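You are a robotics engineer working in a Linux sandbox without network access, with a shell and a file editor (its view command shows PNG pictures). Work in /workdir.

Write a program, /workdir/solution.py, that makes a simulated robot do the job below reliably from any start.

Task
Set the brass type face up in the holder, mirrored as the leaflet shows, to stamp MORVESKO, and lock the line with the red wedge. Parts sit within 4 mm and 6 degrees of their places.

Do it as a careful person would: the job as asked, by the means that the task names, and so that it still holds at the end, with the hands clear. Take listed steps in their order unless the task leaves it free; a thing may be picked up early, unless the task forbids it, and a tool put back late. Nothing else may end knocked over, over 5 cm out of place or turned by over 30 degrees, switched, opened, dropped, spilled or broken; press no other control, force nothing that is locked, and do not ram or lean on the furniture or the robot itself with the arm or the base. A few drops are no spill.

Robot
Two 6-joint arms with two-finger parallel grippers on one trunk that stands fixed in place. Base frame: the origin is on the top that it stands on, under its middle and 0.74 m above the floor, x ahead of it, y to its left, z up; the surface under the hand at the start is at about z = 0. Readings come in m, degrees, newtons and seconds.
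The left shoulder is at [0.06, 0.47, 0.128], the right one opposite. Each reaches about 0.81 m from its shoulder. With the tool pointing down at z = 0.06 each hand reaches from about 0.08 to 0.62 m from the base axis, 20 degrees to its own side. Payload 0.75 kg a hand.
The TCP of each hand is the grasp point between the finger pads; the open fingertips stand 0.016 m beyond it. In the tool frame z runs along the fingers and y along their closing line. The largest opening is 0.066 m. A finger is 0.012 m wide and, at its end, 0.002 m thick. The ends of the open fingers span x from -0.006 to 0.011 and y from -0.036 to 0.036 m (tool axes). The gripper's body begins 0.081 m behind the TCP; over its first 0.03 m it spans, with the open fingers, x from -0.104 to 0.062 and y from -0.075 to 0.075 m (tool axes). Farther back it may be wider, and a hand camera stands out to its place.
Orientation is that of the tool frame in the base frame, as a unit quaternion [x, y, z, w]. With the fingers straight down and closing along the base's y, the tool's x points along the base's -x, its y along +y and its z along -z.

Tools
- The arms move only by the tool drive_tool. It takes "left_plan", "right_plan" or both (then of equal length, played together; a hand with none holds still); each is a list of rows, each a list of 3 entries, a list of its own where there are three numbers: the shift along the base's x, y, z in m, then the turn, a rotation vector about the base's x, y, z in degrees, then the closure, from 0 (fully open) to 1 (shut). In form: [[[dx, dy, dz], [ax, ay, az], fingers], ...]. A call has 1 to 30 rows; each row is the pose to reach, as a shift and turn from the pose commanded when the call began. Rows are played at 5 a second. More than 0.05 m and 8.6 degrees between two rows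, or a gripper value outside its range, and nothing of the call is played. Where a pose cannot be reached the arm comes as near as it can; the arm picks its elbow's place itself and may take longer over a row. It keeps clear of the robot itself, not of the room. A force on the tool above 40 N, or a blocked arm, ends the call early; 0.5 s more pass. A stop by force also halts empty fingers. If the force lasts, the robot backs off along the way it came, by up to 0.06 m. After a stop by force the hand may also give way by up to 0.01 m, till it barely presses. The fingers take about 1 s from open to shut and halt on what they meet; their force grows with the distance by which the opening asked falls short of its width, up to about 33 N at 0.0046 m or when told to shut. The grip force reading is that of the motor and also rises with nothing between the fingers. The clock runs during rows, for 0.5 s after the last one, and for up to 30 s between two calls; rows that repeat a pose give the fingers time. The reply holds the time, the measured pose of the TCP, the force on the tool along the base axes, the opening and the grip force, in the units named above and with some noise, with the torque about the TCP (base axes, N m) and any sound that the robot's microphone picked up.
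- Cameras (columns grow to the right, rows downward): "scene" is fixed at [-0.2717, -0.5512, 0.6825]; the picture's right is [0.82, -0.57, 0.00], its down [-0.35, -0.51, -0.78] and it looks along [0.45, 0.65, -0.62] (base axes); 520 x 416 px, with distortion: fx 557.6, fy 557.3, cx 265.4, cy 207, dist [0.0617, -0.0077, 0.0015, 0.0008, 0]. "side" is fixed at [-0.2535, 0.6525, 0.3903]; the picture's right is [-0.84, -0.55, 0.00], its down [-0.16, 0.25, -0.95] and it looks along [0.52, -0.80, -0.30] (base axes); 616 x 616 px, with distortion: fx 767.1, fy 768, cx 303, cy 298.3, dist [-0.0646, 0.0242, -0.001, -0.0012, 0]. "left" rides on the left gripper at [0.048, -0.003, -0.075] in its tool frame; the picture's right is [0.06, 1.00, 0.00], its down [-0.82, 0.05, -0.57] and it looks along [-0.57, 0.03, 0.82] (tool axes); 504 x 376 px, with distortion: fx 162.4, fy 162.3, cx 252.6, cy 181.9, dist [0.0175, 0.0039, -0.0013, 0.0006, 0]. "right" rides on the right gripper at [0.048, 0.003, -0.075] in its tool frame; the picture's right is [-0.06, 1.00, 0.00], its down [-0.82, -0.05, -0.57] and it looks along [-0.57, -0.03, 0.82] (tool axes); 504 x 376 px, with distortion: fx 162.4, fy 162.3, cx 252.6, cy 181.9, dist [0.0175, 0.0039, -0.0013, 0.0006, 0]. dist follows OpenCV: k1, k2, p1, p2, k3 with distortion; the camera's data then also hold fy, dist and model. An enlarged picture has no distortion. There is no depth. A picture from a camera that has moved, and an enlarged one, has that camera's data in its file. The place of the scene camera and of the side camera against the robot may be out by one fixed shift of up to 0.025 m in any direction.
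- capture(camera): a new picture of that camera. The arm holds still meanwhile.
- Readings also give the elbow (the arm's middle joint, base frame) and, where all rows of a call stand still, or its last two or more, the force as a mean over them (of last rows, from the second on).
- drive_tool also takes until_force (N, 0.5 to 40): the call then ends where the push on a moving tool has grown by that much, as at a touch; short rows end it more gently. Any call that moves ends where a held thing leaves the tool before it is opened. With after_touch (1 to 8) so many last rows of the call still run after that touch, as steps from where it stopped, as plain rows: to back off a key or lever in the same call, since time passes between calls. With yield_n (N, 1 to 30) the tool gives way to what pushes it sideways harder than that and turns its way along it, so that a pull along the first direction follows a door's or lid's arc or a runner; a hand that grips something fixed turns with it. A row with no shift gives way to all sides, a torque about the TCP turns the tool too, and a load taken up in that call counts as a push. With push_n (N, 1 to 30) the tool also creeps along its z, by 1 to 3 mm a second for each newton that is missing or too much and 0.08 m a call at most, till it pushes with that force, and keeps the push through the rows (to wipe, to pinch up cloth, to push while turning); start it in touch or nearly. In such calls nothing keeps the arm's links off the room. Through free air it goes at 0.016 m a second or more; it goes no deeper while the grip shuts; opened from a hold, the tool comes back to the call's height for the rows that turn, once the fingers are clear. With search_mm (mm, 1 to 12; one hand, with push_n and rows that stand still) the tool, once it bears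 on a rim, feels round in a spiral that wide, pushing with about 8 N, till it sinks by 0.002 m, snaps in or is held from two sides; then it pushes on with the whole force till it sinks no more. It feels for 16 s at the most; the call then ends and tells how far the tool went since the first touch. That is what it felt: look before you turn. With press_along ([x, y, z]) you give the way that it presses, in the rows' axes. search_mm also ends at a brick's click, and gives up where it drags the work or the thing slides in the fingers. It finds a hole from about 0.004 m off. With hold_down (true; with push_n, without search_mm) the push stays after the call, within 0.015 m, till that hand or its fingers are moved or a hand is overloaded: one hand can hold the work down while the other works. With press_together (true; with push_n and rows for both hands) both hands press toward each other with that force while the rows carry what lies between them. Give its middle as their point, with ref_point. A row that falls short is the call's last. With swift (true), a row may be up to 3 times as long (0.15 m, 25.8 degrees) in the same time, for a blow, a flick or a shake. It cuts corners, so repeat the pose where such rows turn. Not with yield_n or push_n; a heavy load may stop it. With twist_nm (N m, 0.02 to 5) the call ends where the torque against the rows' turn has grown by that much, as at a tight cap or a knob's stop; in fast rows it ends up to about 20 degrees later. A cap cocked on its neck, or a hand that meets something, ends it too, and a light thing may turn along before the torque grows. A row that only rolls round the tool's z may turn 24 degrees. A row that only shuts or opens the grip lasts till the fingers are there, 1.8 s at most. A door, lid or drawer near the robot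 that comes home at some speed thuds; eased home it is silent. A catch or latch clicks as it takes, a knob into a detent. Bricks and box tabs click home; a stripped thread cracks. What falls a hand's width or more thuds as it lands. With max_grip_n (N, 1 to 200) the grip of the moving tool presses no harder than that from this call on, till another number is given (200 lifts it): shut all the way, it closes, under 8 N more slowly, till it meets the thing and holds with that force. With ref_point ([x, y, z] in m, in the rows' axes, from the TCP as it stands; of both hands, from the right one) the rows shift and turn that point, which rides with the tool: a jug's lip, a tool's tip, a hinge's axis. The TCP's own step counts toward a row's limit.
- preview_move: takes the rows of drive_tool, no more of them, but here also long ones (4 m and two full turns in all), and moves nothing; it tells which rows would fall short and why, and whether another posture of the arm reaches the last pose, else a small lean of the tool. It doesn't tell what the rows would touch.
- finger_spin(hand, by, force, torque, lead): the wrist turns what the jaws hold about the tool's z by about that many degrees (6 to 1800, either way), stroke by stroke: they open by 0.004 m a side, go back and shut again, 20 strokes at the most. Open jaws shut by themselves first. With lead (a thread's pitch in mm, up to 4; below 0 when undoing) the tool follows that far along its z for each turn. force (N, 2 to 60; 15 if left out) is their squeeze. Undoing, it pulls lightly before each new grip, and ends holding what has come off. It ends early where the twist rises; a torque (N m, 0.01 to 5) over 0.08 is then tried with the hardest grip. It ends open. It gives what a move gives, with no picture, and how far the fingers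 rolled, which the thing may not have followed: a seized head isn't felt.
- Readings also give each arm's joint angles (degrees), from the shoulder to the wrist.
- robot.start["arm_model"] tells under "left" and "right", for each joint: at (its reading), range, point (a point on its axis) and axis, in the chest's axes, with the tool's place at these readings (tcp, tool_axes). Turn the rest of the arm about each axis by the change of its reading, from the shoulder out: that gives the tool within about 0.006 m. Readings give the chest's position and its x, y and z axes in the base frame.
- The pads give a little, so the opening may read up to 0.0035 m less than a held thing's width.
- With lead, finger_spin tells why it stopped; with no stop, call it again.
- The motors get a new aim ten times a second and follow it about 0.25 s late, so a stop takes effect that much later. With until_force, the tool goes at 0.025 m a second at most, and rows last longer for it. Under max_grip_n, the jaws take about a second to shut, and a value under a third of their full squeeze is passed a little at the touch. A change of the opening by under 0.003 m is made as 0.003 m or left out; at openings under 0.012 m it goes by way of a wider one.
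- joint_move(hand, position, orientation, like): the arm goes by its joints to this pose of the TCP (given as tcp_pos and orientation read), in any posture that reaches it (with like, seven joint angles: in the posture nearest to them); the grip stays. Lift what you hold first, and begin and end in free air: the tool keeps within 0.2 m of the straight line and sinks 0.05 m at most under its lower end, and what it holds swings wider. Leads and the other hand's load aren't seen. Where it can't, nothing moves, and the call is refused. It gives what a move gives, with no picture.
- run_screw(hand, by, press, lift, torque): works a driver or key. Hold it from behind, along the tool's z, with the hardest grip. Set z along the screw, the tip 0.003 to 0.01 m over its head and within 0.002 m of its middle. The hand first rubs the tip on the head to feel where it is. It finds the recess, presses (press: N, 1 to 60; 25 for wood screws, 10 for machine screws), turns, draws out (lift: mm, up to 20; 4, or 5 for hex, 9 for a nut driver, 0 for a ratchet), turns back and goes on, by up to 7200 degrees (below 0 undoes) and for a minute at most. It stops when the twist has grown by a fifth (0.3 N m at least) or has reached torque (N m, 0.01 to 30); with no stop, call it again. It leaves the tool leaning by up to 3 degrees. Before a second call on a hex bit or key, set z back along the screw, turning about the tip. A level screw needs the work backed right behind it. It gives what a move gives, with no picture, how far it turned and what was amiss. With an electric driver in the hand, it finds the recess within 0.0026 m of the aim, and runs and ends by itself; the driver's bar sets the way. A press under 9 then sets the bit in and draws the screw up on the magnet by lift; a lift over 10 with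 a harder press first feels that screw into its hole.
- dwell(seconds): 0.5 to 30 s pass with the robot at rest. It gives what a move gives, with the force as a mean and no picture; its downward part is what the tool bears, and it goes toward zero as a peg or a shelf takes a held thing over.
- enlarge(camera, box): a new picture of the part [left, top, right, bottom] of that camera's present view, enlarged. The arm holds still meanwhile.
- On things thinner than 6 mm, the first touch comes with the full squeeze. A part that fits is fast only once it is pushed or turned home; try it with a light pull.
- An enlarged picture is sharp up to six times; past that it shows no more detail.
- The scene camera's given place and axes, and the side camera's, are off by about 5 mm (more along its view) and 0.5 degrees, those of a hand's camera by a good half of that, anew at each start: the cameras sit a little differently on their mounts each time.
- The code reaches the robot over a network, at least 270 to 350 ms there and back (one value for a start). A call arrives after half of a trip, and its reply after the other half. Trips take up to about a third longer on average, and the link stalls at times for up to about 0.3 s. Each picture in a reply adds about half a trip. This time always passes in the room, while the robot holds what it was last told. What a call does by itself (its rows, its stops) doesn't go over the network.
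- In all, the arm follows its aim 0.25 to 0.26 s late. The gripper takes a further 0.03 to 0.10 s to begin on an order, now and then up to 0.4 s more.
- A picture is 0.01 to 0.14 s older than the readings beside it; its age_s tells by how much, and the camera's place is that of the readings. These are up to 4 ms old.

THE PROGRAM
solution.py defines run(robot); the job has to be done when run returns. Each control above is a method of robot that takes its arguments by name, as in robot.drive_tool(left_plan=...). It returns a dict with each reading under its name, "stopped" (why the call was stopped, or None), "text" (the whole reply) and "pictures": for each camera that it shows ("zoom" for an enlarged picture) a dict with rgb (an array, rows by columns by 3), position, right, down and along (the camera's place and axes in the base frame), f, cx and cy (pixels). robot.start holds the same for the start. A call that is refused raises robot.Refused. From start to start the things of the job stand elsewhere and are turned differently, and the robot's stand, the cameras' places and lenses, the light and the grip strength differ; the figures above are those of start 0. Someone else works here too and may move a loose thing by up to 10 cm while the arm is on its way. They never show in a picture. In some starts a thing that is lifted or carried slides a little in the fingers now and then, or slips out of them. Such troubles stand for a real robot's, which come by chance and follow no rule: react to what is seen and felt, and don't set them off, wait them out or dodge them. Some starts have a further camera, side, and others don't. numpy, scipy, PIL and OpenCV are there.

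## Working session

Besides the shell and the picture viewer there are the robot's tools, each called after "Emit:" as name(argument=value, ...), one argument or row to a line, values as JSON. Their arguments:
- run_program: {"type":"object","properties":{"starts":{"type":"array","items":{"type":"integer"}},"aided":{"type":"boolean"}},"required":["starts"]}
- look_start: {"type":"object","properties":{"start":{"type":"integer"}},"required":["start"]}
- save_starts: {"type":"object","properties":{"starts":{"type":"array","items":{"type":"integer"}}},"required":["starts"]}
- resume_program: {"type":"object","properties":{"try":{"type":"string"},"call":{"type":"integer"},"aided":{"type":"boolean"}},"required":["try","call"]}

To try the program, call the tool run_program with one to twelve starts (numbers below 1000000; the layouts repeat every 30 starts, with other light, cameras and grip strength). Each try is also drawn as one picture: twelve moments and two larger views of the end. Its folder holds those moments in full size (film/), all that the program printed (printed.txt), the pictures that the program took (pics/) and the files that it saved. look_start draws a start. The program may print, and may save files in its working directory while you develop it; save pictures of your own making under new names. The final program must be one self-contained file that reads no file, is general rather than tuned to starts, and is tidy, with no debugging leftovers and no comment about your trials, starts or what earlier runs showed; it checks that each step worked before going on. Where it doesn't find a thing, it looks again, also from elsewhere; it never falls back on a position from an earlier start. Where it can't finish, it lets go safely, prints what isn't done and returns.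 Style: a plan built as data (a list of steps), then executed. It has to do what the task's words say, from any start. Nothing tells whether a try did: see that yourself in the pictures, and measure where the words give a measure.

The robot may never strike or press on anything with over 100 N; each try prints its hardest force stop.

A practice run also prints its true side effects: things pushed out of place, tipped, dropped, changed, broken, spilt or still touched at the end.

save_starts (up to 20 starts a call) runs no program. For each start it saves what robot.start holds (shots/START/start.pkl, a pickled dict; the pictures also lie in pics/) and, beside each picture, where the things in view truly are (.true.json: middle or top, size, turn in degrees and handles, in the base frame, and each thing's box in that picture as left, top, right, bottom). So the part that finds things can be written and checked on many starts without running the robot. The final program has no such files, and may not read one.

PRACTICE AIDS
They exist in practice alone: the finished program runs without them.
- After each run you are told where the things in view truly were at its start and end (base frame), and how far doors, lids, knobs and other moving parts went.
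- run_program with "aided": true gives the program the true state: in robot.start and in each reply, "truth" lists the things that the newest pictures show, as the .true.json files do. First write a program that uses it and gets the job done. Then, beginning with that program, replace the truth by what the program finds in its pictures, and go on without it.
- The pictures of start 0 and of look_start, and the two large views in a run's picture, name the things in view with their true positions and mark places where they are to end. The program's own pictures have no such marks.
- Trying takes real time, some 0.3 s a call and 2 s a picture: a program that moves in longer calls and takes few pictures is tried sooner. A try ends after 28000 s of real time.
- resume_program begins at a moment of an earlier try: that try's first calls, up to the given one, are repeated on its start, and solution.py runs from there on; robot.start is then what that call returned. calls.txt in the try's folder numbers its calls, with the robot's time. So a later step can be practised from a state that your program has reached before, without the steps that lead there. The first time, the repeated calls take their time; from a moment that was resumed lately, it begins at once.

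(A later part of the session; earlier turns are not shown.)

```bash
cd /workdir; ls runs/003_start0 runs/003_start0/pics; head -c 5000 runs/003_start0/printed.txt; cat runs/003_start0/calls.txt; python3 - <<'E'
import json,pickle,glob
for i in range(30):
    T={}
    for f in glob.glob(f'shots/{i}/pics/*.true.json'):
        for t in json.load(open(f))['things']:
            T[(t['name'],tuple(t['centre']))]=t
    for t in T.values():
        if ('type' in t['name'] and t['name'].startswith(('brass','spare')) or 'wedge' in t['name']) and (t['tilt']!=0 or t['foot_top_z'][0]<0.011):
            print(i,t)
E
```

```text
runs/003_start0:
calls.txt
film
film.png
pics
printed.txt
solution.py

runs/003_start0/pics:
000_left.json
000_left.png
000_right.json
000_right.png
000_scene.json
000_scene.png
000_side.json
000_side.png
002_zoom.json
002_zoom.png
003_zoom.json
003_zoom.png
004_zoom.json
004_zoom.png
005_zoom.json
005_zoom.png
006_zoom.json
006_zoom.png
007_zoom.json
007_zoom.png
009_zoom.json
009_zoom.png
010_zoom.json
010_zoom.png
011_zoom.json
011_zoom.png
012_zoom.json
012_zoom.png
013_zoom.json
013_zoom.png
014_zoom.json
014_zoom.png
015_scene.json
015_scene.png
[{'name': 'brass type', 'centre': [0.13, 0.158, 0.024], 'size': [0.019, 0.018, 0.023], 'yaw': -168.0, 'tilt': 0, 'foot_top_z': [0.012, 0.035]}, {'name': 'brass type', 'centre': [0.118, 0.222, 0.024], 'size': [0.017, 0.018, 0.023], 'yaw': -148.0, 'tilt': 0, 'foot_top_z': [0.012, 0.035]}, {'name': 'brass type', 'centre': [0.251, -0.158, 0.024], 'size': [0.015, 0.018, 0.023], 'yaw': 71.0, 'tilt': 0, 'foot_top_z': [0.012, 0.035]}, {'name': 'brass type', 'centre': [0.197, -0.167, 0.024], 'size': [0.016, 0.018, 0.023], 'yaw': -105.0, 'tilt': 0, 'foot_top_z': [0.012, 0.035]}, {'name': 'brass type', 'centre': [0.284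, -0.102, 0.024], 'size': [0.013, 0.018, 0.023], 'yaw': 30.0, 'tilt': 0, 'foot_top_z': [0.012, 0.035]}, {'name': 'brass type', 'centre': [0.283, -0.25, 0.024], 'size': [0.014, 0.018, 0.023], 'yaw': 174.0, 'tilt': 0, 'foot_top_z': [0.012, 0.035]}, {'name': 'brass type', 'centre': [0.312, 0.183, 0.024], 'size': [0.016, 0.018, 0.023], 'yaw': -36.0, 'tilt': 0, 'foot_top_z': [0.012, 0.035]}, {'name': 'brass type', 'centre': [0.318, -0.107, 0.024], 'size': [0.017, 0.018, 0.023], 'yaw': -153.0, 'tilt': 0, 'foot_top_z': [0.012, 0.035]}, {'name': 'locking wedge', 'centre': [0.231, -0.296, 0.022], 'size': [0.02, 0.018, 0.02], 'yaw': -128.0, 'tilt': 0, 'foot_top_z': [0.012, 0.033]}, {'name': 'spare type', 'centre': [0.168, -0.118, 0.024], 'size': [0.014, 0.018, 0.023], 'yaw': -90.0, 'tilt': 0, 'foot_top_z': [0.012, 0.035]}, {'name': 'foil type holder', 'centre': [0.224, 0.022, 0.024], 'size': [0.173, 0.147, 0.024], 'yaw': -90.0, 'tilt': 0, 'foot_top_z': [0.012, 0.036]}, {'name': 'foil type board', 'centre': [0.226, 0.022, 0.01], 'size': [0.68, 0.24, 0.019], 'yaw': -90.0, 'tilt': 0, 'foot_top_z': [0.0, 0.019]}, {'name': 'foil type leaflet', 'centre': [0.494, 0.076, 0.133], 'size': [0.42, 0.193, 0.265], 'yaw': -89.0, 'tilt': 0, 'foot_top_z': [0.0, 0.265]}, {'name': 'spare type', 'centre': [0.168, 0.214, 0.024], 'size': [0.017, 0.018, 0.023], 'yaw': -90.0, 'tilt': 0, 'foot_top_z': [0.012, 0.035]}, {'name': 'spare type', 'centre': [0.238, 0.266, 0.024], 'size': [0.018, 0.018, 0.023], 'yaw': -90.0, 'tilt': 0, 'foot_top_z': [0.012, 0.035]}]
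t: 1.9
left_tcp_pos: [0.2761, 0.3236, 0.2784]
left_orientation: [0.002, 1.0, 0.003, -0.004]
left_force: [4.1, -3.0, 1.7]
left_ft_torque: [-0.1, -0.14, 0.01]
left_gripper_width: 0.0661
left_gripper_force: 0.0
left_joint angles: [34.1, -17.5, 0.0, 98.7, 0.0, 99.4, 33.9]
left_elbow: [0.0321, 0.4891, 0.4321]
right_tcp_pos: [0.3135, -0.4033, 0.2314]
right_orientation: [-0.003, 1.0, 0.0, -0.006]
right_force: [5.6, 1.2, 2.0]
right_ft_torque: [0.06, -0.15, -0.01]
right_gripper_width: 0.0661
right_gripper_force: 0.2
right_joint angles: [14.6, -17.8, 0.0, 108.0, 0.2, 90.6, 14.3]
right_elbow: [0.0261, -0.4791, 0.432]
left joints allow a turn about the tool's z of: [200.0, -140.0]
right joints allow a turn about the tool's z of: [160.0, -190.0]
chest position: [-0.0001, -0.0, 0.1279]
chest axes: [[1.0, 0.0, 0.0], [0.0, 1.0, 0.0], [0.0, 0.0, 1.0]]
z zoom (417, 520, 3) {'position': array([-0.2717, -0.5512,  0.6825]), 'right': array([ 0.8237, -0.567 ,  0.    ]), 'down': array([-0.3514, -0.5105, -0.7848]), 'along': array([ 0.445 ,  0.6465, -0.6197]), 'f': 974.2, 'cx': 60.3, 'cy': 342.2, 'age_s': 0.077}
1.75 times; it has an f, cx and cy of its own
z zoom (417, 520, 3) {'position': array([-0.2717, -0.5512,  0.6825]), 'right': array([ 0.8237, -0.567 ,  0.    ]), 'down': array([-0.3514, -0.5105, -0.7848]), 'along': array([ 0.445 ,  0.6465, -0.6197]), 'f': 2131.0, 'cx': -42.6, 'cy': 748.5, 'age_s': 0.072}
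3.82 times; it has an f, cx and cy of its own
z zoom (417, 520, 3) {'position': array([-0.2717, -0.5512,  0.6825]), 'right': array([ 0.8237, -0.567 ,  0.    ]), 'down': array([-0.3514, -0.5105, -0.7848]), 'along': array([ 0.445 ,  0.6465, -0.6197]), 'f': 2118.4, 'cx': -79.1, 'cy': 481.6, 'age_s': 0.087}
3.80 times; it has an f, cx and cy of its own
z zoom (417, 520, 3) {'position': array([-0.2717, -0.5512,  0.6825]), 'right': array([ 0.8237, -0.567 ,  0.    ]), 'down': array([-0.3514, -0.5105, -0.7848]), 'along': array([ 0.445 ,  0.6465, -0.6197]), 'f': 2127.8, 'cx': -380.9, 'cy': 670.9, 'age_s': 0.035}
3.82 times; it has an f, cx and cy of its own
z zoom (417, 520, 3) {'position': array([-0.2717, -0.5512,  0.6825]), 'right': array([ 0.8237, -0.567 ,  0.    ]), 'down': array([-0.3514, -0.5105, -0.7848]), 'along': array([ 0.445 ,  0.6465, -0.6197]), 'f': 2121.6, 'cx': -342.7, 'cy': 330.1, 'age_s': 0.05}
3.80 times; it has an f, cx and cy of its own
z zoom (417, 520, 3) {'position': array([-0.2717, -0.5512,  0.6825]), 'right': array([ 0.8237, -0.567 ,  0.    ]), 'down': array([-0.3514, -0.5105, -0.7848]), 'along': array([ 0.445 ,  0.6465, -0.6197]), 'f': 2451.9, 'cx': 151.9, 'cy': 52.7, 'age_s': 0.065}
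4.40 times; it has an f, cx and cy of its own
z zoom (616, 616, 3) {'position': array([-0.2535,  0.6525,  0.3903]), 'right': array([-0.8373, -0.5468,  0.    ]), 'down': array([-0.1628,  0.2493, -0.9547]), '1 1.9 s drive_tool
2 2.3 s enlarge
3 2.8 s enlarge
4 3.4 s enlarge
5 3.9 s enlarge
6 4.5 s enlarge
7 5.0 s enlarge
8 5.6 s enlarge
9 6.2 s enlarge
10 6.7 s enlarge
11 7.3 s enlarge
12 7.8 s enlarge
13 8.4 s enlarge
14 9.0 s capture
1 {'name': 'brass type', 'centre': [0.082, 0.105, 0.009], 'size': [0.019, 0.018, 0.023], 'yaw': 103.0, 'tilt': 90, 'foot_top_z': [0.0, 0.018]}
2 {'name': 'brass type', 'centre': [0.13, -0.167, 0.009], 'size': [0.016, 0.018, 0.023], 'yaw': -80.0, 'tilt': 90, 'foot_top_z': [0.0, 0.018]}
7 {'name': 'brass type', 'centre': [0.176, 0.169, 0.01], 'size': [0.019, 0.018, 0.023], 'yaw': 173.0, 'tilt': 90, 'foot_top_z': [0.0, 0.019]}
7 {'name': 'locking wedge', 'centre': [0.192, -0.189, 0.009], 'size': [0.02, 0.018, 0.02], 'yaw': 90.0, 'tilt': 90, 'foot_top_z': [0.0, 0.018]}
8 {'name': 'brass type', 'centre': [0.181, 0.115, 0.009], 'size': [0.017, 0.018, 0.023], 'yaw': -90.0, 'tilt': 90, 'foot_top_z': [0.0, 0.018], 'box': [233, -15, 248, -2]}
10 {'name': 'brass type', 'centre': [0.184, 0.113, 0.01], 'size': [0.019, 0.018, 0.023], 'yaw': -116.0, 'tilt': 90, 'foot_top_z': [0.0, 0.019], 'box': [334, 6, 362, 38]}
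17 {'name': 'brass type', 'centre': [0.18, 0.202, 0.009], 'size': [0.017, 0.018, 0.023], 'yaw': 68.0, 'tilt': 90, 'foot_top_z': [0.0, 0.017], 'box': [275, -14, 293, 17]}
17 {'name': 'brass type', 'centre': [0.177, -0.282, 0.007], 'size': [0.014, 0.018, 0.023], 'yaw': -119.0, 'tilt': 90, 'foot_top_z': [0.0, 0.014]}
18 {'name': 'brass type', 'centre': [0.19, 0.146, 0.016], 'size': [0.019, 0.018, 0.023], 'yaw': -142.0, 'tilt': 28, 'foot_top_z': [0.0, 0.032]}
18 {'name': 'brass type', 'centre': [0.18, 0.203, 0.009], 'size': [0.017, 0.018, 0.023], 'yaw': -100.0, 'tilt': 90, 'foot_top_z': [0.0, 0.017]}
18 {'name': 'brass type', 'centre': [0.182, -0.168, 0.008], 'size': [0.016, 0.018, 0.023], 'yaw': 79.0, 'tilt': 90, 'foot_top_z': [0.0, 0.016]}
19 {'name': 'brass type', 'centre': [0.215, -0.39, 0.009], 'size': [0.014, 0.018, 0.023], 'yaw': 173.0, 'tilt': 90, 'foot_top_z': [0.0, 0.018]}
24 {'name': 'brass type', 'centre': [0.127, -0.073, 0.007], 'size': [0.014, 0.018, 0.023], 'yaw': 0.0, 'tilt': 90, 'foot_top_z': [0.0, 0.014]}
24 {'name': 'locking wedge', 'centre': [0.133, -0.152, 0.009], 'size': [0.02, 0.018, 0.02], 'yaw': -121.0, 'tilt': 90, 'foot_top_z': [0.0, 0.018]}
26 {'name': 'brass type', 'centre': [0.182, -0.185, 0.009], 'size': [0.016, 0.018, 0.023], 'yaw': 80.0, 'tilt': 90, 'foot_top_z': [0.0, 0.018]}
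28 {'name': 'brass type', 'centre': [0.193, 0.182, 0.012], 'size': [0.017, 0.018, 0.023], 'yaw': -91.0, 'tilt': 0, 'foot_top_z': [0.0, 0.023]}
29 {'name': 'brass type', 'centre': [0.178, -0.242, 0.009], 'size': [0.016, 0.018, 0.023], 'yaw': 83.0, 'tilt': 90, 'foot_top_z': [0.0, 0.018]}
```

```bash
cd /workdir; python3 - <<'E'
import cv2,numpy as np
p='runs/003_start0/pics/'
a=[cv2.imread(p+f'{i:03d}_zoom.png') for i in range(2,8)]
cv2.imwrite('tmp/a.png',np.vstack([np.hstack(a[:3]),np.hstack(a[3:])]))
a=[cv2.imread(p+f'{i:03d}_zoom.png') for i in range(9,15)]
cv2.imwrite('tmp/b.png',np.vstack([np.hstack(a[:3]),np.hstack(a[3:])]))
E
```

```text
(no output)
```

View /workdir/tmp/a.png

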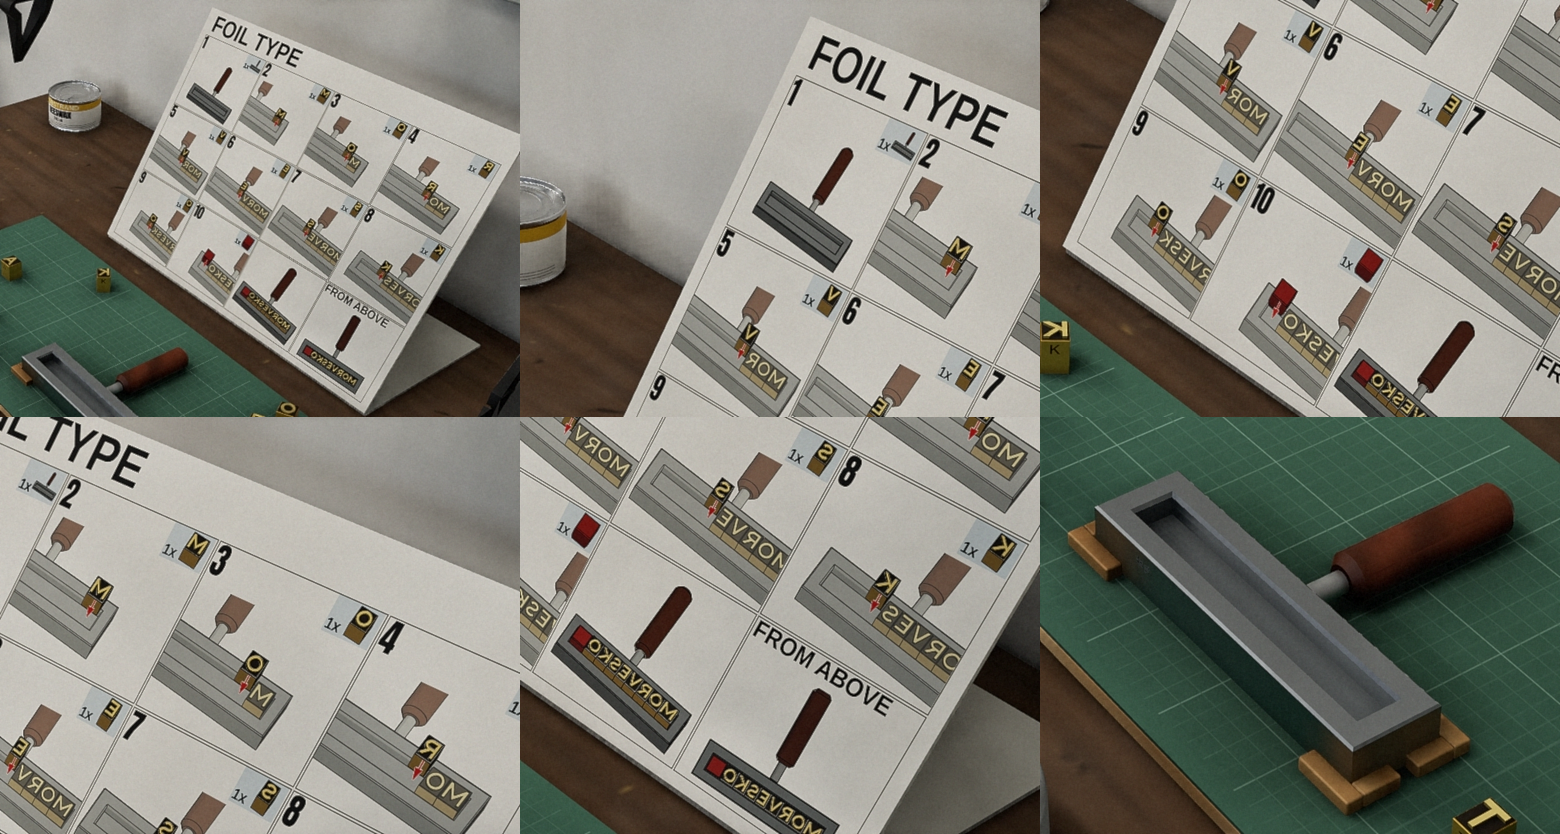

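View /workdir/tmp/b.png

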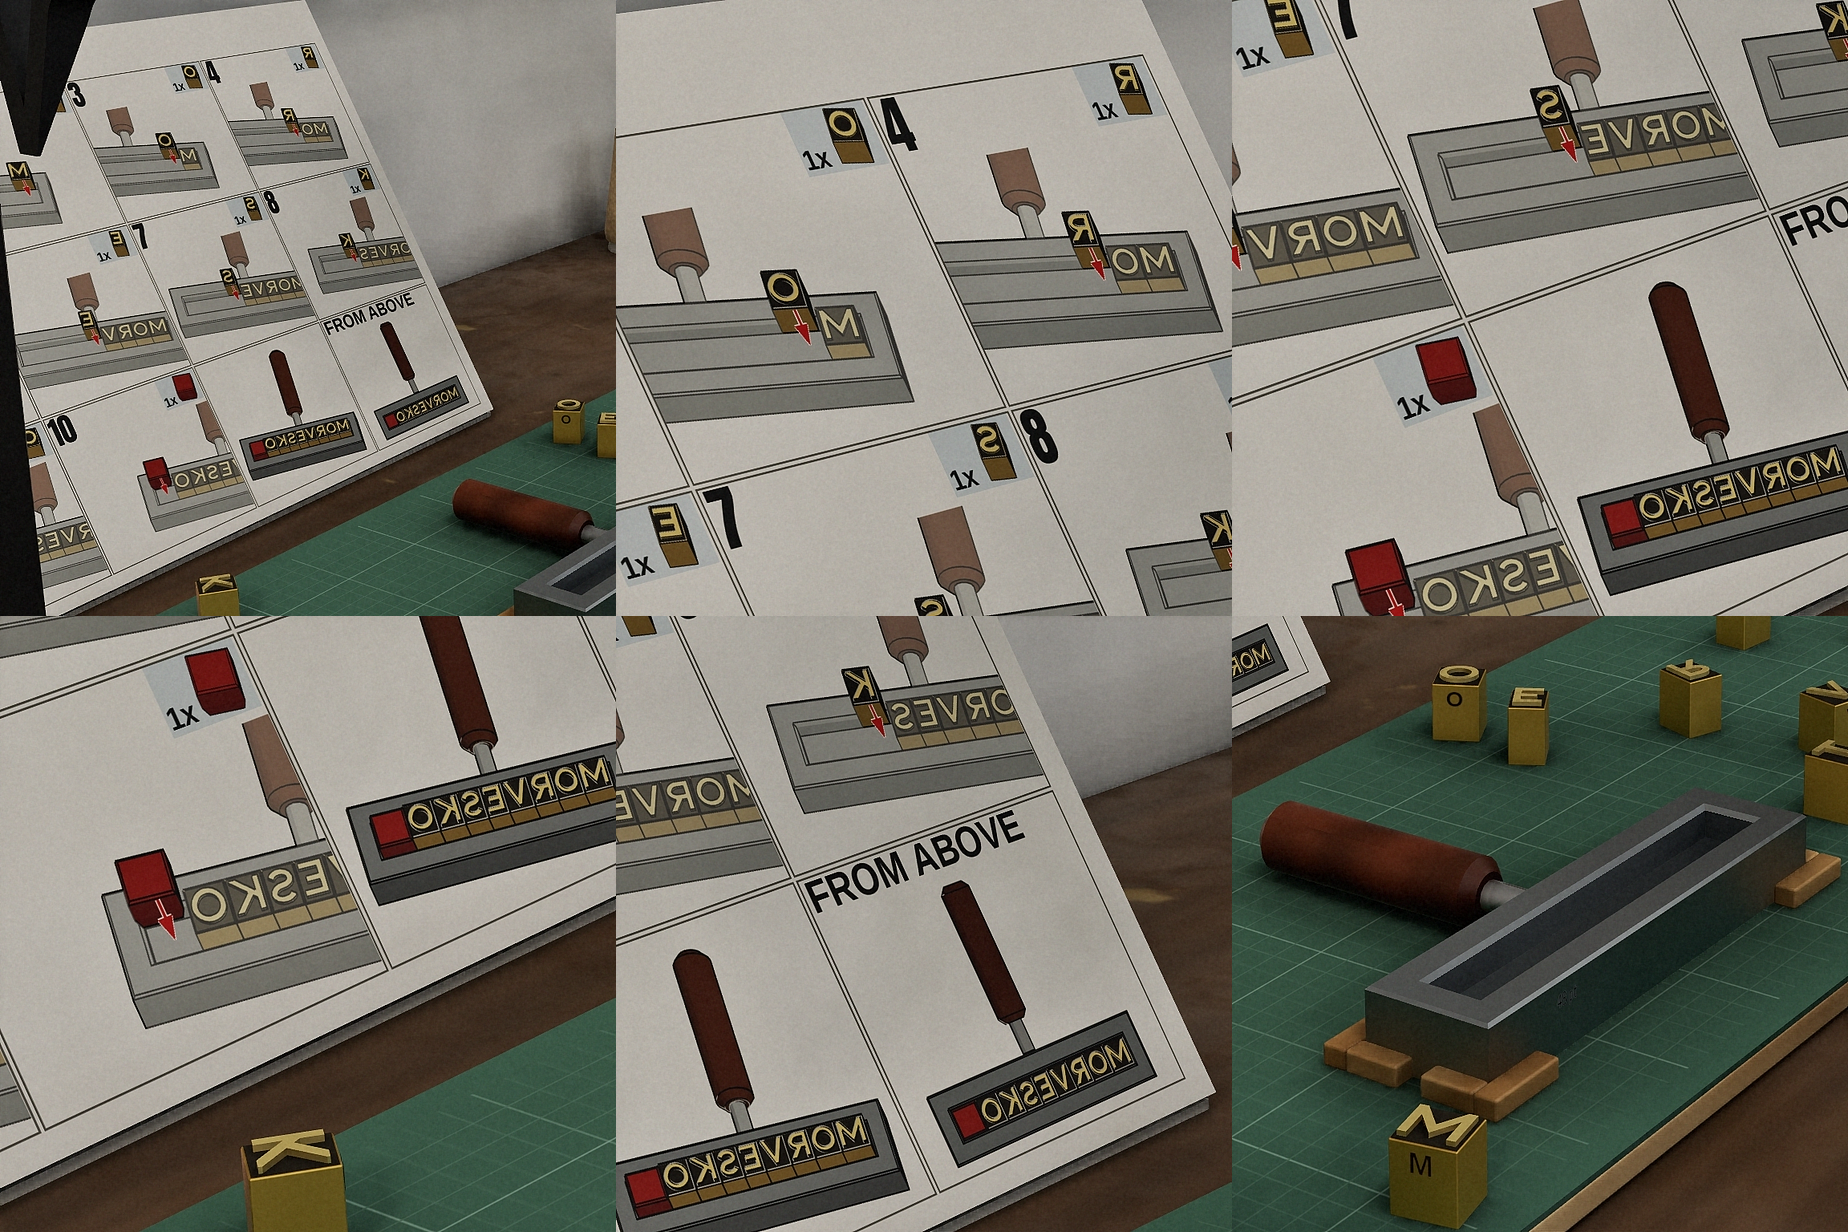

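View /workdir/runs/003_start0/film.png

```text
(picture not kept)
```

```bash
cd /workdir; cat > dev.py <<'E'
"""Development helpers (not part of the final program)."""
import numpy as np, pickle, atexit, time
from scipy.spatial.transform import Rotation as Rot
class Log:
    def __init__(s, robot):
        s.r=robot; s.log=[('start',{},robot.start)]; s.start=robot.start; s.last=robot.start; s.Refused=robot.Refused
    def __getattr__(s, name):
        f=getattr(s.r,name)
        def g(**kw):
            out=f(**kw); s.log.append((name,kw,out))
            if 'left_tcp_pos' in out: s.last=out
            return out
        return g
    def note(s,*a): s.log.append(('note',a,{}))
    def dump(s): pickle.dump(s.log,open('log.pkl','wb'))
def down(yaw=0.0, tilt=0.0):
    return Rot.from_euler('z',yaw,degrees=True)*Rot.from_quat([0,1,0,0])*Rot.from_euler('y',tilt,degrees=True)
def pose(r,h): return np.array(r[h+'_tcp_pos']), Rot.from_quat(r[h+'_orientation'])
def goto(rb,h,p,R,grip=0.0,hold=1,step=0.04,**kw):
    p0,R0=pose(rb.last,h)
    d=np.array(p)-p0; w=(R*R0.inv()).as_rotvec(degrees=True)
    n=int(max(1,np.ceil(np.linalg.norm(d)/step),np.ceil(np.linalg.norm(w)/8)))
    rows=[[list(d*i/n),list(w*i/n),grip] for i in range(1,n+1)]
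    rows+= [rows[-1]]*hold
    return rb.drive_tool(**{h+'_plan':rows[:30]},**kw)
def rel(rb,h,d,w=(0,0,0),grip=0.0,n=1,hold=1,**kw):
    d=np.array(d,float); w=np.array(w,float)
    rows=[[list(d*i/n),list(w*i/n),grip] for i in range(1,n+1)]
    rows+= [rows[-1]]*hold
    return rb.drive_tool(**{h+'_plan':rows},**kw)
E
cat > solution.py <<'E'
import sys; sys.path.insert(0,'/workdir')
from dev import *
import time
def run(robot):
    rb=Log(robot); t0=time.time()
    try:
        goto(rb,'left',[0.2,0.3,0.2],down(0))
        # right hand: over holder, camera on -y side / +y side
        for yaw,pos in ((90,[0.175,0.0,0.07]),(-90,[0.175,0.0,0.07])):
            goto(rb,'right',[pos[0],pos[1],0.15],down(0))
            goto(rb,'right',[pos[0],pos[1],0.15],down(yaw))
            r=goto(rb,'right',pos,down(yaw),grip=0.55); print(r['text'], time.time()-t0)
            r=goto(rb,'right',pos,down(yaw),grip=0.55)
            rb.capture(camera='right'); print(time.time()-t0)
            rb.enlarge(camera='right',box=[126,20,378,208]); print(time.time()-t0)
            rb.enlarge(camera='right',box=[200,110,304,188])
        goto(rb,'right',[0.175,0,0.15],down(0))
        for pos in ([0.284,-0.102,0.06],[0.251,-0.158,0.06],[0.231,-0.296,0.06],[0.283,-0.25,0.06]):
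            goto(rb,'right',pos,down(0),grip=0.4)
            goto(rb,'right',pos,down(0),grip=0.4)
            rb.capture(camera='right')
            rb.enlarge(camera='right',box=[190,60,314,152])
        # small steps
        for ax in range(3):
            for sg in (1,-1,1):
                for k in range(6):
                    d=np.zeros(3); d[ax]=sg*0.0015
                    r=rel(rb,'right',d,grip=0.4,hold=0)
                    print(ax,sg,r['right_tcp_pos'],r['right_joint angles'],r['right_force'])
        print(time.time()-t0)
    finally:
        rb.dump()
E
```

```text
(no output)
```

Emit:
run_program(
  starts=[0],
  aided=true,
)

```text
start 0: the program ran to its end; ended at 101 s after 86 calls; force stops 0; side effects: none; picture: runs/004_start0/film.png
truly, at the start (base frame, m): brass type middle [0.13, 0.158, 0.024], turned -168.0 degrees; brass type middle [0.118, 0.222, 0.024], turned -148.0 degrees; brass type middle [0.251, -0.158, 0.024], turned 71.0 degrees; brass type middle [0.197, -0.167, 0.024], turned -105.0 degrees; brass type middle [0.284, -0.102, 0.024], turned 30.0 degrees; brass type middle [0.283, -0.25, 0.024], turned 174.0 degrees; brass type middle [0.312, 0.183, 0.024], turned -36.0 degrees; brass type middle [0.318, -0.107, 0.024], turned -153.0 degrees; locking wedge middle [0.231, -0.296, 0.022], turned -128.0 degrees; spare type middle [0.168, -0.118, 0.024], turned -90.0 degrees; foil type holder middle [0.224, 0.022, 0.024], turned -90.0 degrees; foil type board middle [0.226, 0.022, 0.01], turned -90.0 degrees; foil type leaflet middle [0.494, 0.076, 0.133], turned -89.0 degrees; spare type middle [0.168, 0.214, 0.024], turned -90.0 degrees; spare type middle [0.238, 0.266, 0.024], turned -90.0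 degrees
truly, at the end (base frame, m): brass type middle [0.13, 0.158, 0.024], turned -168.0 degrees; brass type middle [0.118, 0.222, 0.024], turned -148.0 degrees; brass type middle [0.251, -0.158, 0.024], turned 71.0 degrees; brass type middle [0.197, -0.167, 0.024], turned -105.0 degrees; brass type middle [0.284, -0.102, 0.024], turned 30.0 degrees; brass type middle [0.283, -0.25, 0.024], turned 174.0 degrees; brass type middle [0.312, 0.183, 0.024], turned -36.0 degrees; brass type middle [0.318, -0.107, 0.024], turned -153.0 degrees; locking wedge middle [0.231, -0.296, 0.022], turned -128.0 degrees; spare type middle [0.168, -0.118, 0.024], turned -90.0 degrees; spare type middle [0.238, 0.266, 0.024], turned -90.0 degrees; spare type middle [0.168, 0.214, 0.024], turned -90.0 degrees; foil type board middle [0.226, 0.022, 0.01], turned -90.0 degrees; foil type holder middle [0.224, 0.022, 0.024], turned -90.0 degrees; foil type leaflet middle [0.494, 0.076, 0.133], turned -89.0 degrees; waxed thread cone middle [0.566, -0.558, 0.064], turned 40.0 degrees
 -0.2446, 0.057] [43.9, 3.3, 0.0, 120.6, 0.3, 56.5, 43.9] [3.5, 3.4, 0.6]
1 -1 [0.2933, -0.2456, 0.0563] [43.7, 3.3, 0.0, 120.8, 0.3, 56.4, 43.7] [3.2, 3.6, -0.2]
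1 -1 [0.2928, -0.2474, 0.0554] [43.6, 3.3, 0.0, 121.0, 0.3, 56.4, 43.5] [3.2, 3.8, 0.2]
1 -1 [0.2931, -0.2496, 0.0546] [43.2, 3.2, 0.0, 121.2, 0.3, 56.4, 43.2] [3.7, 3.4, -1.5]
1 1 [0.2931, -0.2496, 0.0546] [43.2, 3.2, 0.0, 121.2, 0.3, 56.3, 43.2] [2.3, 1.5, -0.4]
1 1 [0.2931, -0.2495, 0.0547] [43.2, 3.2, 0.0, 121.2, 0.3, 56.3, 43.3] [-0.2, -0.2, -1.6]
1 1 [0.2939, -0.2489, 0.0551] [43.2, 3.2, 0.0, 121.1, 0.3, 56.3, 43.3] [-1.8, -2.1, -1.2]
1 1 [0.2938, -0.2468, 0.0564] [43.5, 3.2, 0.0, 120.9, 0.3, 56.3, 43.6] [-2.9, -3.1, -1.1]
1 1 [0.2936, -0.2449, 0.057] [43.8, 3.2, 0.0, 120.7, 0.3, 56.3, 43.9] [-2.8, -3.5, -0.8]
1 1 [0.2936, -0.2439, 0.0575] [43.9, 3.3, 0.0, 120.5, 0.3, 56.4, 44.0] [-3.9, -3.7, -0.2]
2 1 [0.293, -0.2429, 0.0577] [44.1, 3.3, 0.0, 120.4, 0.3, 56.6, 44.2] [-2.9, -4.4, -0.8]
2 1 [0.2927, -0.2432, 0.058] [44.1, 3.3, 0.0, 120.3, 0.3, 56.8, 44.2] [-2.5, -1.7, -2.0]
2 1 [0.2925, -0.2435, 0.0592] [44.1, 3.3, 0.0, 120.2, 0.3, 57.2, 44.2] [-1.7, -1.6, -2.5]
2 1 [0.2922, -0.2437, 0.0594] [44.1, 3.3, 0.0, 120.1, 0.3, 57.4, 44.2] [-0.9, -1.0, -3.3]
2 1 [0.2926, -0.2433, 0.0609] [44.1, 3.3, 0.0, 119.8, 0.3, 57.9, 44.2] [-0.5, -0.7, -2.6]
2 1 [0.2921, -0.2438, 0.0612] [44.1, 3.3, 0.0, 119.7, 0.3, 58.2, 44.2] [0.2, 1.1, -4.0]
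2 -1 [0.2923, -0.2436, 0.0614] [44.1, 3.2, 0.0, 119.7, 0.3, 58.2, 44.2] [0.0, 0.2, -1.6]
2 -1 [0.2926, -0.2433, 0.0616] [44.1, 3.2, 0.0, 119.7, 0.3, 58.1, 44.2] [-1.0, -0.8, -1.6]
2 -1 [0.2938, -0.2422, 0.0615] [44.1, 3.2, 0.0, 119.7, 0.3, 57.7, 44.2] [0.9, 0.1, -0.3]
2 -1 [0.2942, -0.2418, 0.0615] [44.1, 3.2, 0.0, 119.7, 0.3, 57.5, 44.2] [0.7, 0.1, 1.6]
2 -1 [0.2951, -0.2408, 0.0615] [44.1, 3.2, 0.0, 119.7, 0.3, 57.1, 44.2] [1.4, 0.1, 2.5]
2 -1 [0.2955, -0.2404, 0.0613] [44.1, 3.2, 0.0, 119.7, 0.3, 56.9, 44.2] [0.7, -0.6, 2.6]
2 1 [0.2949, -0.241, 0.0606] [44.1, 3.3, 0.0, 119.8, 0.3, 56.8, 44.2] [0.4, -0.4, 1.6]
2 1 [0.2946, -0.2413, 0.0605] [44.1, 3.3, 0.0, 119.8, 0.4, 56.9, 44.2] [-0.5, -0.7, 0.4]
2 1 [0.2942, -0.2416, 0.0605] [44.1, 3.3, 0.0, 119.9, 0.4, 57.1, 44.2] [0.1, -0.4, -1.3]
2 1 [0.2934, -0.2424, 0.0607] [44.1, 3.3, 0.0, 119.8, 0.4, 57.5, 44.2] [0.7, -1.0, -1.8]
2 1 [0.2931, -0.2425, 0.0611] [44.1, 3.3, 0.0, 119.7, 0.4, 57.7, 44.2] [-2.1, -1.8, -2.4]
2 1 [0.2926, -0.2429, 0.0614] [44.1, 3.3, 0.0, 119.7, 0.4, 58.0, 44.2] [-0.2, -0.8, -3.1]
103.29439234733582
```

```bash
cd /workdir; ls runs/004_start0 runs/004_start0/pics | head -60; grep -v -E "^(left|chest)" runs/004_start0/printed.txt; python3 - <<'E'
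import pickle,cv2,numpy as np
L=pickle.load(open('runs/004_start0/log.pkl','rb'))
P=[p for n,k,o in L[1:] for p in o.get('pictures',{}).values()]
print([p['rgb'].shape for p in P],[p['f'] for p in P])
f=lambda p:cv2.resize(p['rgb'],(504,376))
cv2.imwrite('tmp/a.png',np.vstack([np.hstack([f(p) for p in P[i:i+3]]) for i in (0,3)])[...,::-1])
cv2.imwrite('tmp/b.png',np.vstack([np.hstack([f(p) for p in P[i:i+4]]) for i in (6,10)])[...,::-1])
E
```

```text
runs/004_start0:
calls.txt
film
film.png
log.pkl
pics
printed.txt
solution.py

runs/004_start0/pics:
000_left.json
000_left.png
000_right.json
000_right.png
000_scene.json
000_scene.png
000_side.json
000_side.png
007_right.json
007_right.png
008_zoom.json
008_zoom.png
009_zoom.json
009_zoom.png
016_right.json
016_right.png
017_zoom.json
017_zoom.png
018_zoom.json
018_zoom.png
023_right.json
023_right.png
024_zoom.json
024_zoom.png
028_right.json
028_right.png
029_zoom.json
029_zoom.png
033_right.json
033_right.png
034_zoom.json
034_zoom.png
037_right.json
037_right.png
038_zoom.json
038_zoom.png
t: 9.3
right_tcp_pos: [0.1781, 0.0026, 0.0757]
right_orientation: [-0.705, 0.71, 0.004, 0.002]
right_force: [1.1, 0.3, 2.8]
right_ft_torque: [-0.15, 0.14, 0.0]
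right_gripper_width: 0.0301
right_gripper_force: 0.1
right_joint angles: [75.8, 29.1, 0.0, 77.5, 0.3, 73.0, -13.9]
right_elbow: [0.1081, -0.278, 0.3612]
right joints allow a turn about the tool's z of: [190.0, -160.0]
10.675200700759888
11.864217042922974
t: 19.2
right_tcp_pos: [0.1755, 0.0002, 0.1314]
right_orientation: [0.395, 0.919, -0.009, 0.013]
right_force: [2.1, 9.8, 1.3]
right_ft_torque: [-0.21, 0.09, -0.01]
right_gripper_width: 0.0301
right_gripper_force: 0.1
right_joint angles: [76.8, 27.4, 0.0, 69.5, -1.3, 84.4, 123.4]
right_elbow: [0.1041, -0.2841, 0.367]
right hand out of reach, approached as far as the arm can: row 2 (row 2: the arm would meet the robot's body; short by 0.007 m and 5.0 degrees)
right joints allow a turn about the tool's z of: [50.0, -290.0]
23.47398281097412
24.439281940460205
0 1 [0.2839, -0.2512, 0.0596] [44.2, 1.1, 0.0, 122.9, 0.2, 56.3, 44.2] [-3.7, -3.0, 0.7]
0 1 [0.2859, -0.2512, 0.0591] [44.0, 1.4, 0.0, 122.6, 0.2, 56.3, 44.0] [-3.2, -3.2, 0.3]
0 1 [0.2867, -0.2509, 0.0591] [43.9, 1.4, 0.0, 122.5, 0.2, 56.3, 43.9] [-3.5, -3.2, 0.0]
0 1 [0.2879, -0.2513, 0.0592] [43.7, 1.6, 0.0, 122.3, 0.2, 56.3, 43.7] [-4.1, -2.9, 0.3]
0 1 [0.2905, -0.2505, 0.0591] [43.5, 1.9, 0.0, 121.9, 0.3, 56.3, 43.5] [-4.1, -2.9, -0.8]
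0 1 [0.2914, -0.2514, 0.0581] [43.2, 2.2, 0.0, 121.8, 0.3, 56.3, 43.2] [-3.1, -3.0, 0.9]
0 -1 [0.2916, -0.2513, 0.0582] [43.2, 2.2, 0.0, 121.8, 0.3, 56.3, 43.2] [-1.4, -1.6, 1.2]
0 -1 [0.2916, -0.2513, 0.0582] [43.2, 2.2, 0.0, 121.8, 0.3, 56.3, 43.2] [-0.1, -0.2, 0.1]
0 -1 [0.2911, -0.2505, 0.0579] [43.4, 2.2, 0.0, 121.8, 0.3, 56.3, 43.5] [3.5, 1.7, -1.4]
0 -1 [0.2901, -0.2495, 0.0579] [43.6, 2.2, 0.0, 121.8, 0.3, 56.3, 43.7] [4.0, 2.7, 0.0]
0 -1 [0.2874, -0.2513, 0.0559] [43.8, 2.2, 0.0, 122.3, 0.3, 56.2, 43.9] [4.0, 3.8, -0.5]
0 -1 [0.2858, -0.2509, 0.0552] [44.0, 2.2, 0.0, 122.5, 0.3, 56.2, 44.1] [4.6, 4.4, -0.3]
0 1 [0.2854, -0.2509, 0.055] [44.0, 2.1, 0.0, 122.6, 0.3, 56.1, 44.1] [2.8, 2.3, -1.5]
0 1 [0.2854, -0.2509, 0.0551] [44.0, 2.1, 0.0, 122.6, 0.3, 56.1, 44.1] [1.5, 1.8, -2.6]
0 1 [0.2866, -0.2511, 0.0556] [43.9, 2.1, 0.0, 122.5, 0.3, 56.1, 43.9] [-1.8, -0.8, -1.1]
0 1 [0.288, -0.251, 0.0563] [43.7, 2.1, 0.0, 122.3, 0.3, 56.1, 43.7] [-3.5, -2.2, -1.1]
0 1 [0.29, -0.2505, 0.0575] [43.5, 2.1, 0.0, 122.0, 0.3, 56.2, 43.5] [-4.2, -3.1, -0.7]
0 1 [0.2915, -0.2512, 0.0576] [43.3, 2.2, 0.0, 121.9, 0.3, 56.2, 43.2] [-3.2, -3.4, 0.4]
1 1 [0.2925, -0.2503, 0.0577] [43.3, 2.4, 0.0, 121.6, 0.3, 56.2, 43.2] [-3.4, -3.4, 0.6]
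1 1 [0.2937, -0.2491, 0.0578] [43.3, 2.6, 0.0, 121.3, 0.3, 56.2, 43.3] [-3.0, -3.7, -0.2]
1 1 [0.2935, -0.2472, 0.058] [43.5, 2.8, 0.0, 121.1, 0.3, 56.3, 43.6] [-3.4, -3.9, -0.7]
1 1 [0.2937, -0.2457, 0.0582] [43.7, 3.0, 0.0, 120.8, 0.3, 56.4, 43.8] [-3.7, -5.0, 0.0]
1 1 [0.2934, -0.2447, 0.0583] [43.9, 3.0, 0.0, 120.7, 0.3, 56.4, 44.0] [-3.9, -4.0, -0.1]
1 1 [0.2933, -0.2429, 0.0579] [44.1, 3.3, 0.0, 120.4, 0.3, 56.5, 44.2] [-3.2, -4.1, -1.3]
1 -1 [0.2934, -0.2427, 0.058] [44.1, 3.3, 0.0, 120.4, 0.3, 56.5, 44.2] [-0.5, -1.0, 0.9]
1 -1 [0.2933, -0.2428, 0.058] [44.1, 3.3, 0.0, 120.4, 0.3, 56.5, 44.2] [-0.4, 0.9, 0.1]
1 -1 [0.2932, -0.2446, 0.057] [43.9, 3.3, 0.0, 120.6, 0.3, 56.5, 43.9] [3.5, 3.4, 0.6]
1 -1 [0.2933, -0.2456, 0.0563] [43.7, 3.3, 0.0, 120.8, 0.3, 56.4, 43.7] [3.2, 3.6, -0.2]
1 -1 [0.2928, -0.2474, 0.0554] [43.6, 3.3, 0.0, 121.0, 0.3, 56.4, 43.5] [3.2, 3.8, 0.2]
1 -1 [0.2931, -0.2496, 0.0546] [43.2, 3.2, 0.0, 121.2, 0.3, 56.4, 43.2] [3.7, 3.4, -1.5]
1 1 [0.2931, -0.2496, 0.0546] [43.2, 3.2, 0.0, 121.2, 0.3, 56.3, 43.2] [2.3, 1.5, -0.4]
1 1 [0.2931, -0.2495, 0.0547] [43.2, 3.2, 0.0, 121.2, 0.3, 56.3, 43.3] [-0.2, -0.2, -1.6]
1 1 [0.2939, -0.2489, 0.0551] [43.2, 3.2, 0.0, 121.1, 0.3, 56.3, 43.3] [-1.8, -2.1, -1.2]
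1 1 [0.2938, -0.2468, 0.0564] [43.5, 3.2, 0.0, 120.9, 0.3, 56.3, 43.6] [-2.9, -3.1, -1.1]
1 1 [0.2936, -0.2449, 0.057] [43.8, 3.2, 0.0, 120.7, 0.3, 56.3, 43.9] [-2.8, -3.5, -0.8]
1 1 [0.2936, -0.2439, 0.0575] [43.9, 3.3, 0.0, 120.5, 0.3, 56.4, 44.0] [-3.9, -3.7, -0.2]
2 1 [0.293, -0.2429, 0.0577] [44.1, 3.3, 0.0, 120.4, 0.3, 56.6, 44.2] [-2.9, -4.4, -0.8]
2 1 [0.2927, -0.2432, 0.058] [44.1, 3.3, 0.0, 120.3, 0.3, 56.8, 44.2] [-2.5, -1.7, -2.0]
2 1 [0.2925, -0.2435, 0.0592] [44.1, 3.3, 0.0, 120.2, 0.3, 57.2, 44.2] [-1.7, -1.6, -2.5]
2 1 [0.2922, -0.2437, 0.0594] [44.1, 3.3, 0.0, 120.1, 0.3, 57.4, 44.2] [-0.9, -1.0, -3.3]
2 1 [0.2926, -0.2433, 0.0609] [44.1, 3.3, 0.0, 119.8, 0.3, 57.9, 44.2] [-0.5, -0.7, -2.6]
2 1 [0.2921, -0.2438, 0.0612] [44.1, 3.3, 0.0, 119.7, 0.3, 58.2, 44.2] [0.2, 1.1, -4.0]
2 -1 [0.2923, -0.2436, 0.0614] [44.1, 3.2, 0.0, 119.7, 0.3, 58.2, 44.2] [0.0, 0.2, -1.6]
2 -1 [0.2926, -0.2433, 0.0616] [44.1, 3.2, 0.0, 119.7, 0.3, 58.1, 44.2] [-1.0, -0.8, -1.6]
2 -1 [0.2938, -0.2422, 0.0615] [44.1, 3.2, 0.0, 119.7, 0.3, 57.7, 44.2] [0.9, 0.1, -0.3]
2 -1 [0.2942, -0.2418, 0.0615] [44.1, 3.2, 0.0, 119.7, 0.3, 57.5, 44.2] [0.7, 0.1, 1.6]
2 -1 [0.2951, -0.2408, 0.0615] [44.1, 3.2, 0.0, 119.7, 0.3, 57.1, 44.2] [1.4, 0.1, 2.5]
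2 -1 [0.2955, -0.2404, 0.0613] [44.1, 3.2, 0.0, 119.7, 0.3, 56.9, 44.2] [0.7, -0.6, 2.6]
2 1 [0.2949, -0.241, 0.0606] [44.1, 3.3, 0.0, 119.8, 0.3, 56.8, 44.2] [0.4, -0.4, 1.6]
2 1 [0.2946, -0.2413, 0.0605] [44.1, 3.3, 0.0, 119.8, 0.4, 56.9, 44.2] [-0.5, -0.7, 0.4]
2 1 [0.2942, -0.2416, 0.0605] [44.1, 3.3, 0.0, 119.9, 0.4, 57.1, 44.2] [0.1, -0.4, -1.3]
2 1 [0.2934, -0.2424, 0.0607] [44.1, 3.3, 0.0, 119.8, 0.4, 57.5, 44.2] [0.7, -1.0, -1.8]
2 1 [0.2931, -0.2425, 0.0611] [44.1, 3.3, 0.0, 119.7, 0.4, 57.7, 44.2] [-2.1, -1.8, -2.4]
2 1 [0.2926, -0.2429, 0.0614] [44.1, 3.3, 0.0, 119.7, 0.4, 58.0, 44.2] [-0.2, -0.8, -3.1]
103.29439234733582
[(376, 504, 3), (376, 504, 3), (376, 504, 3), (376, 504, 3), (376, 504, 3), (376, 504, 3), (376, 504, 3), (376, 504, 3), (376, 504, 3), (376, 504, 3), (376, 504, 3), (376, 504, 3), (376, 504, 3), (376, 504, 3)] [162.4, 328.6, 786.8, 162.4, 328.6, 786.8, 162.4, 662.2, 162.4, 662.2, 162.4, 662.2, 162.4, 662.2]
```

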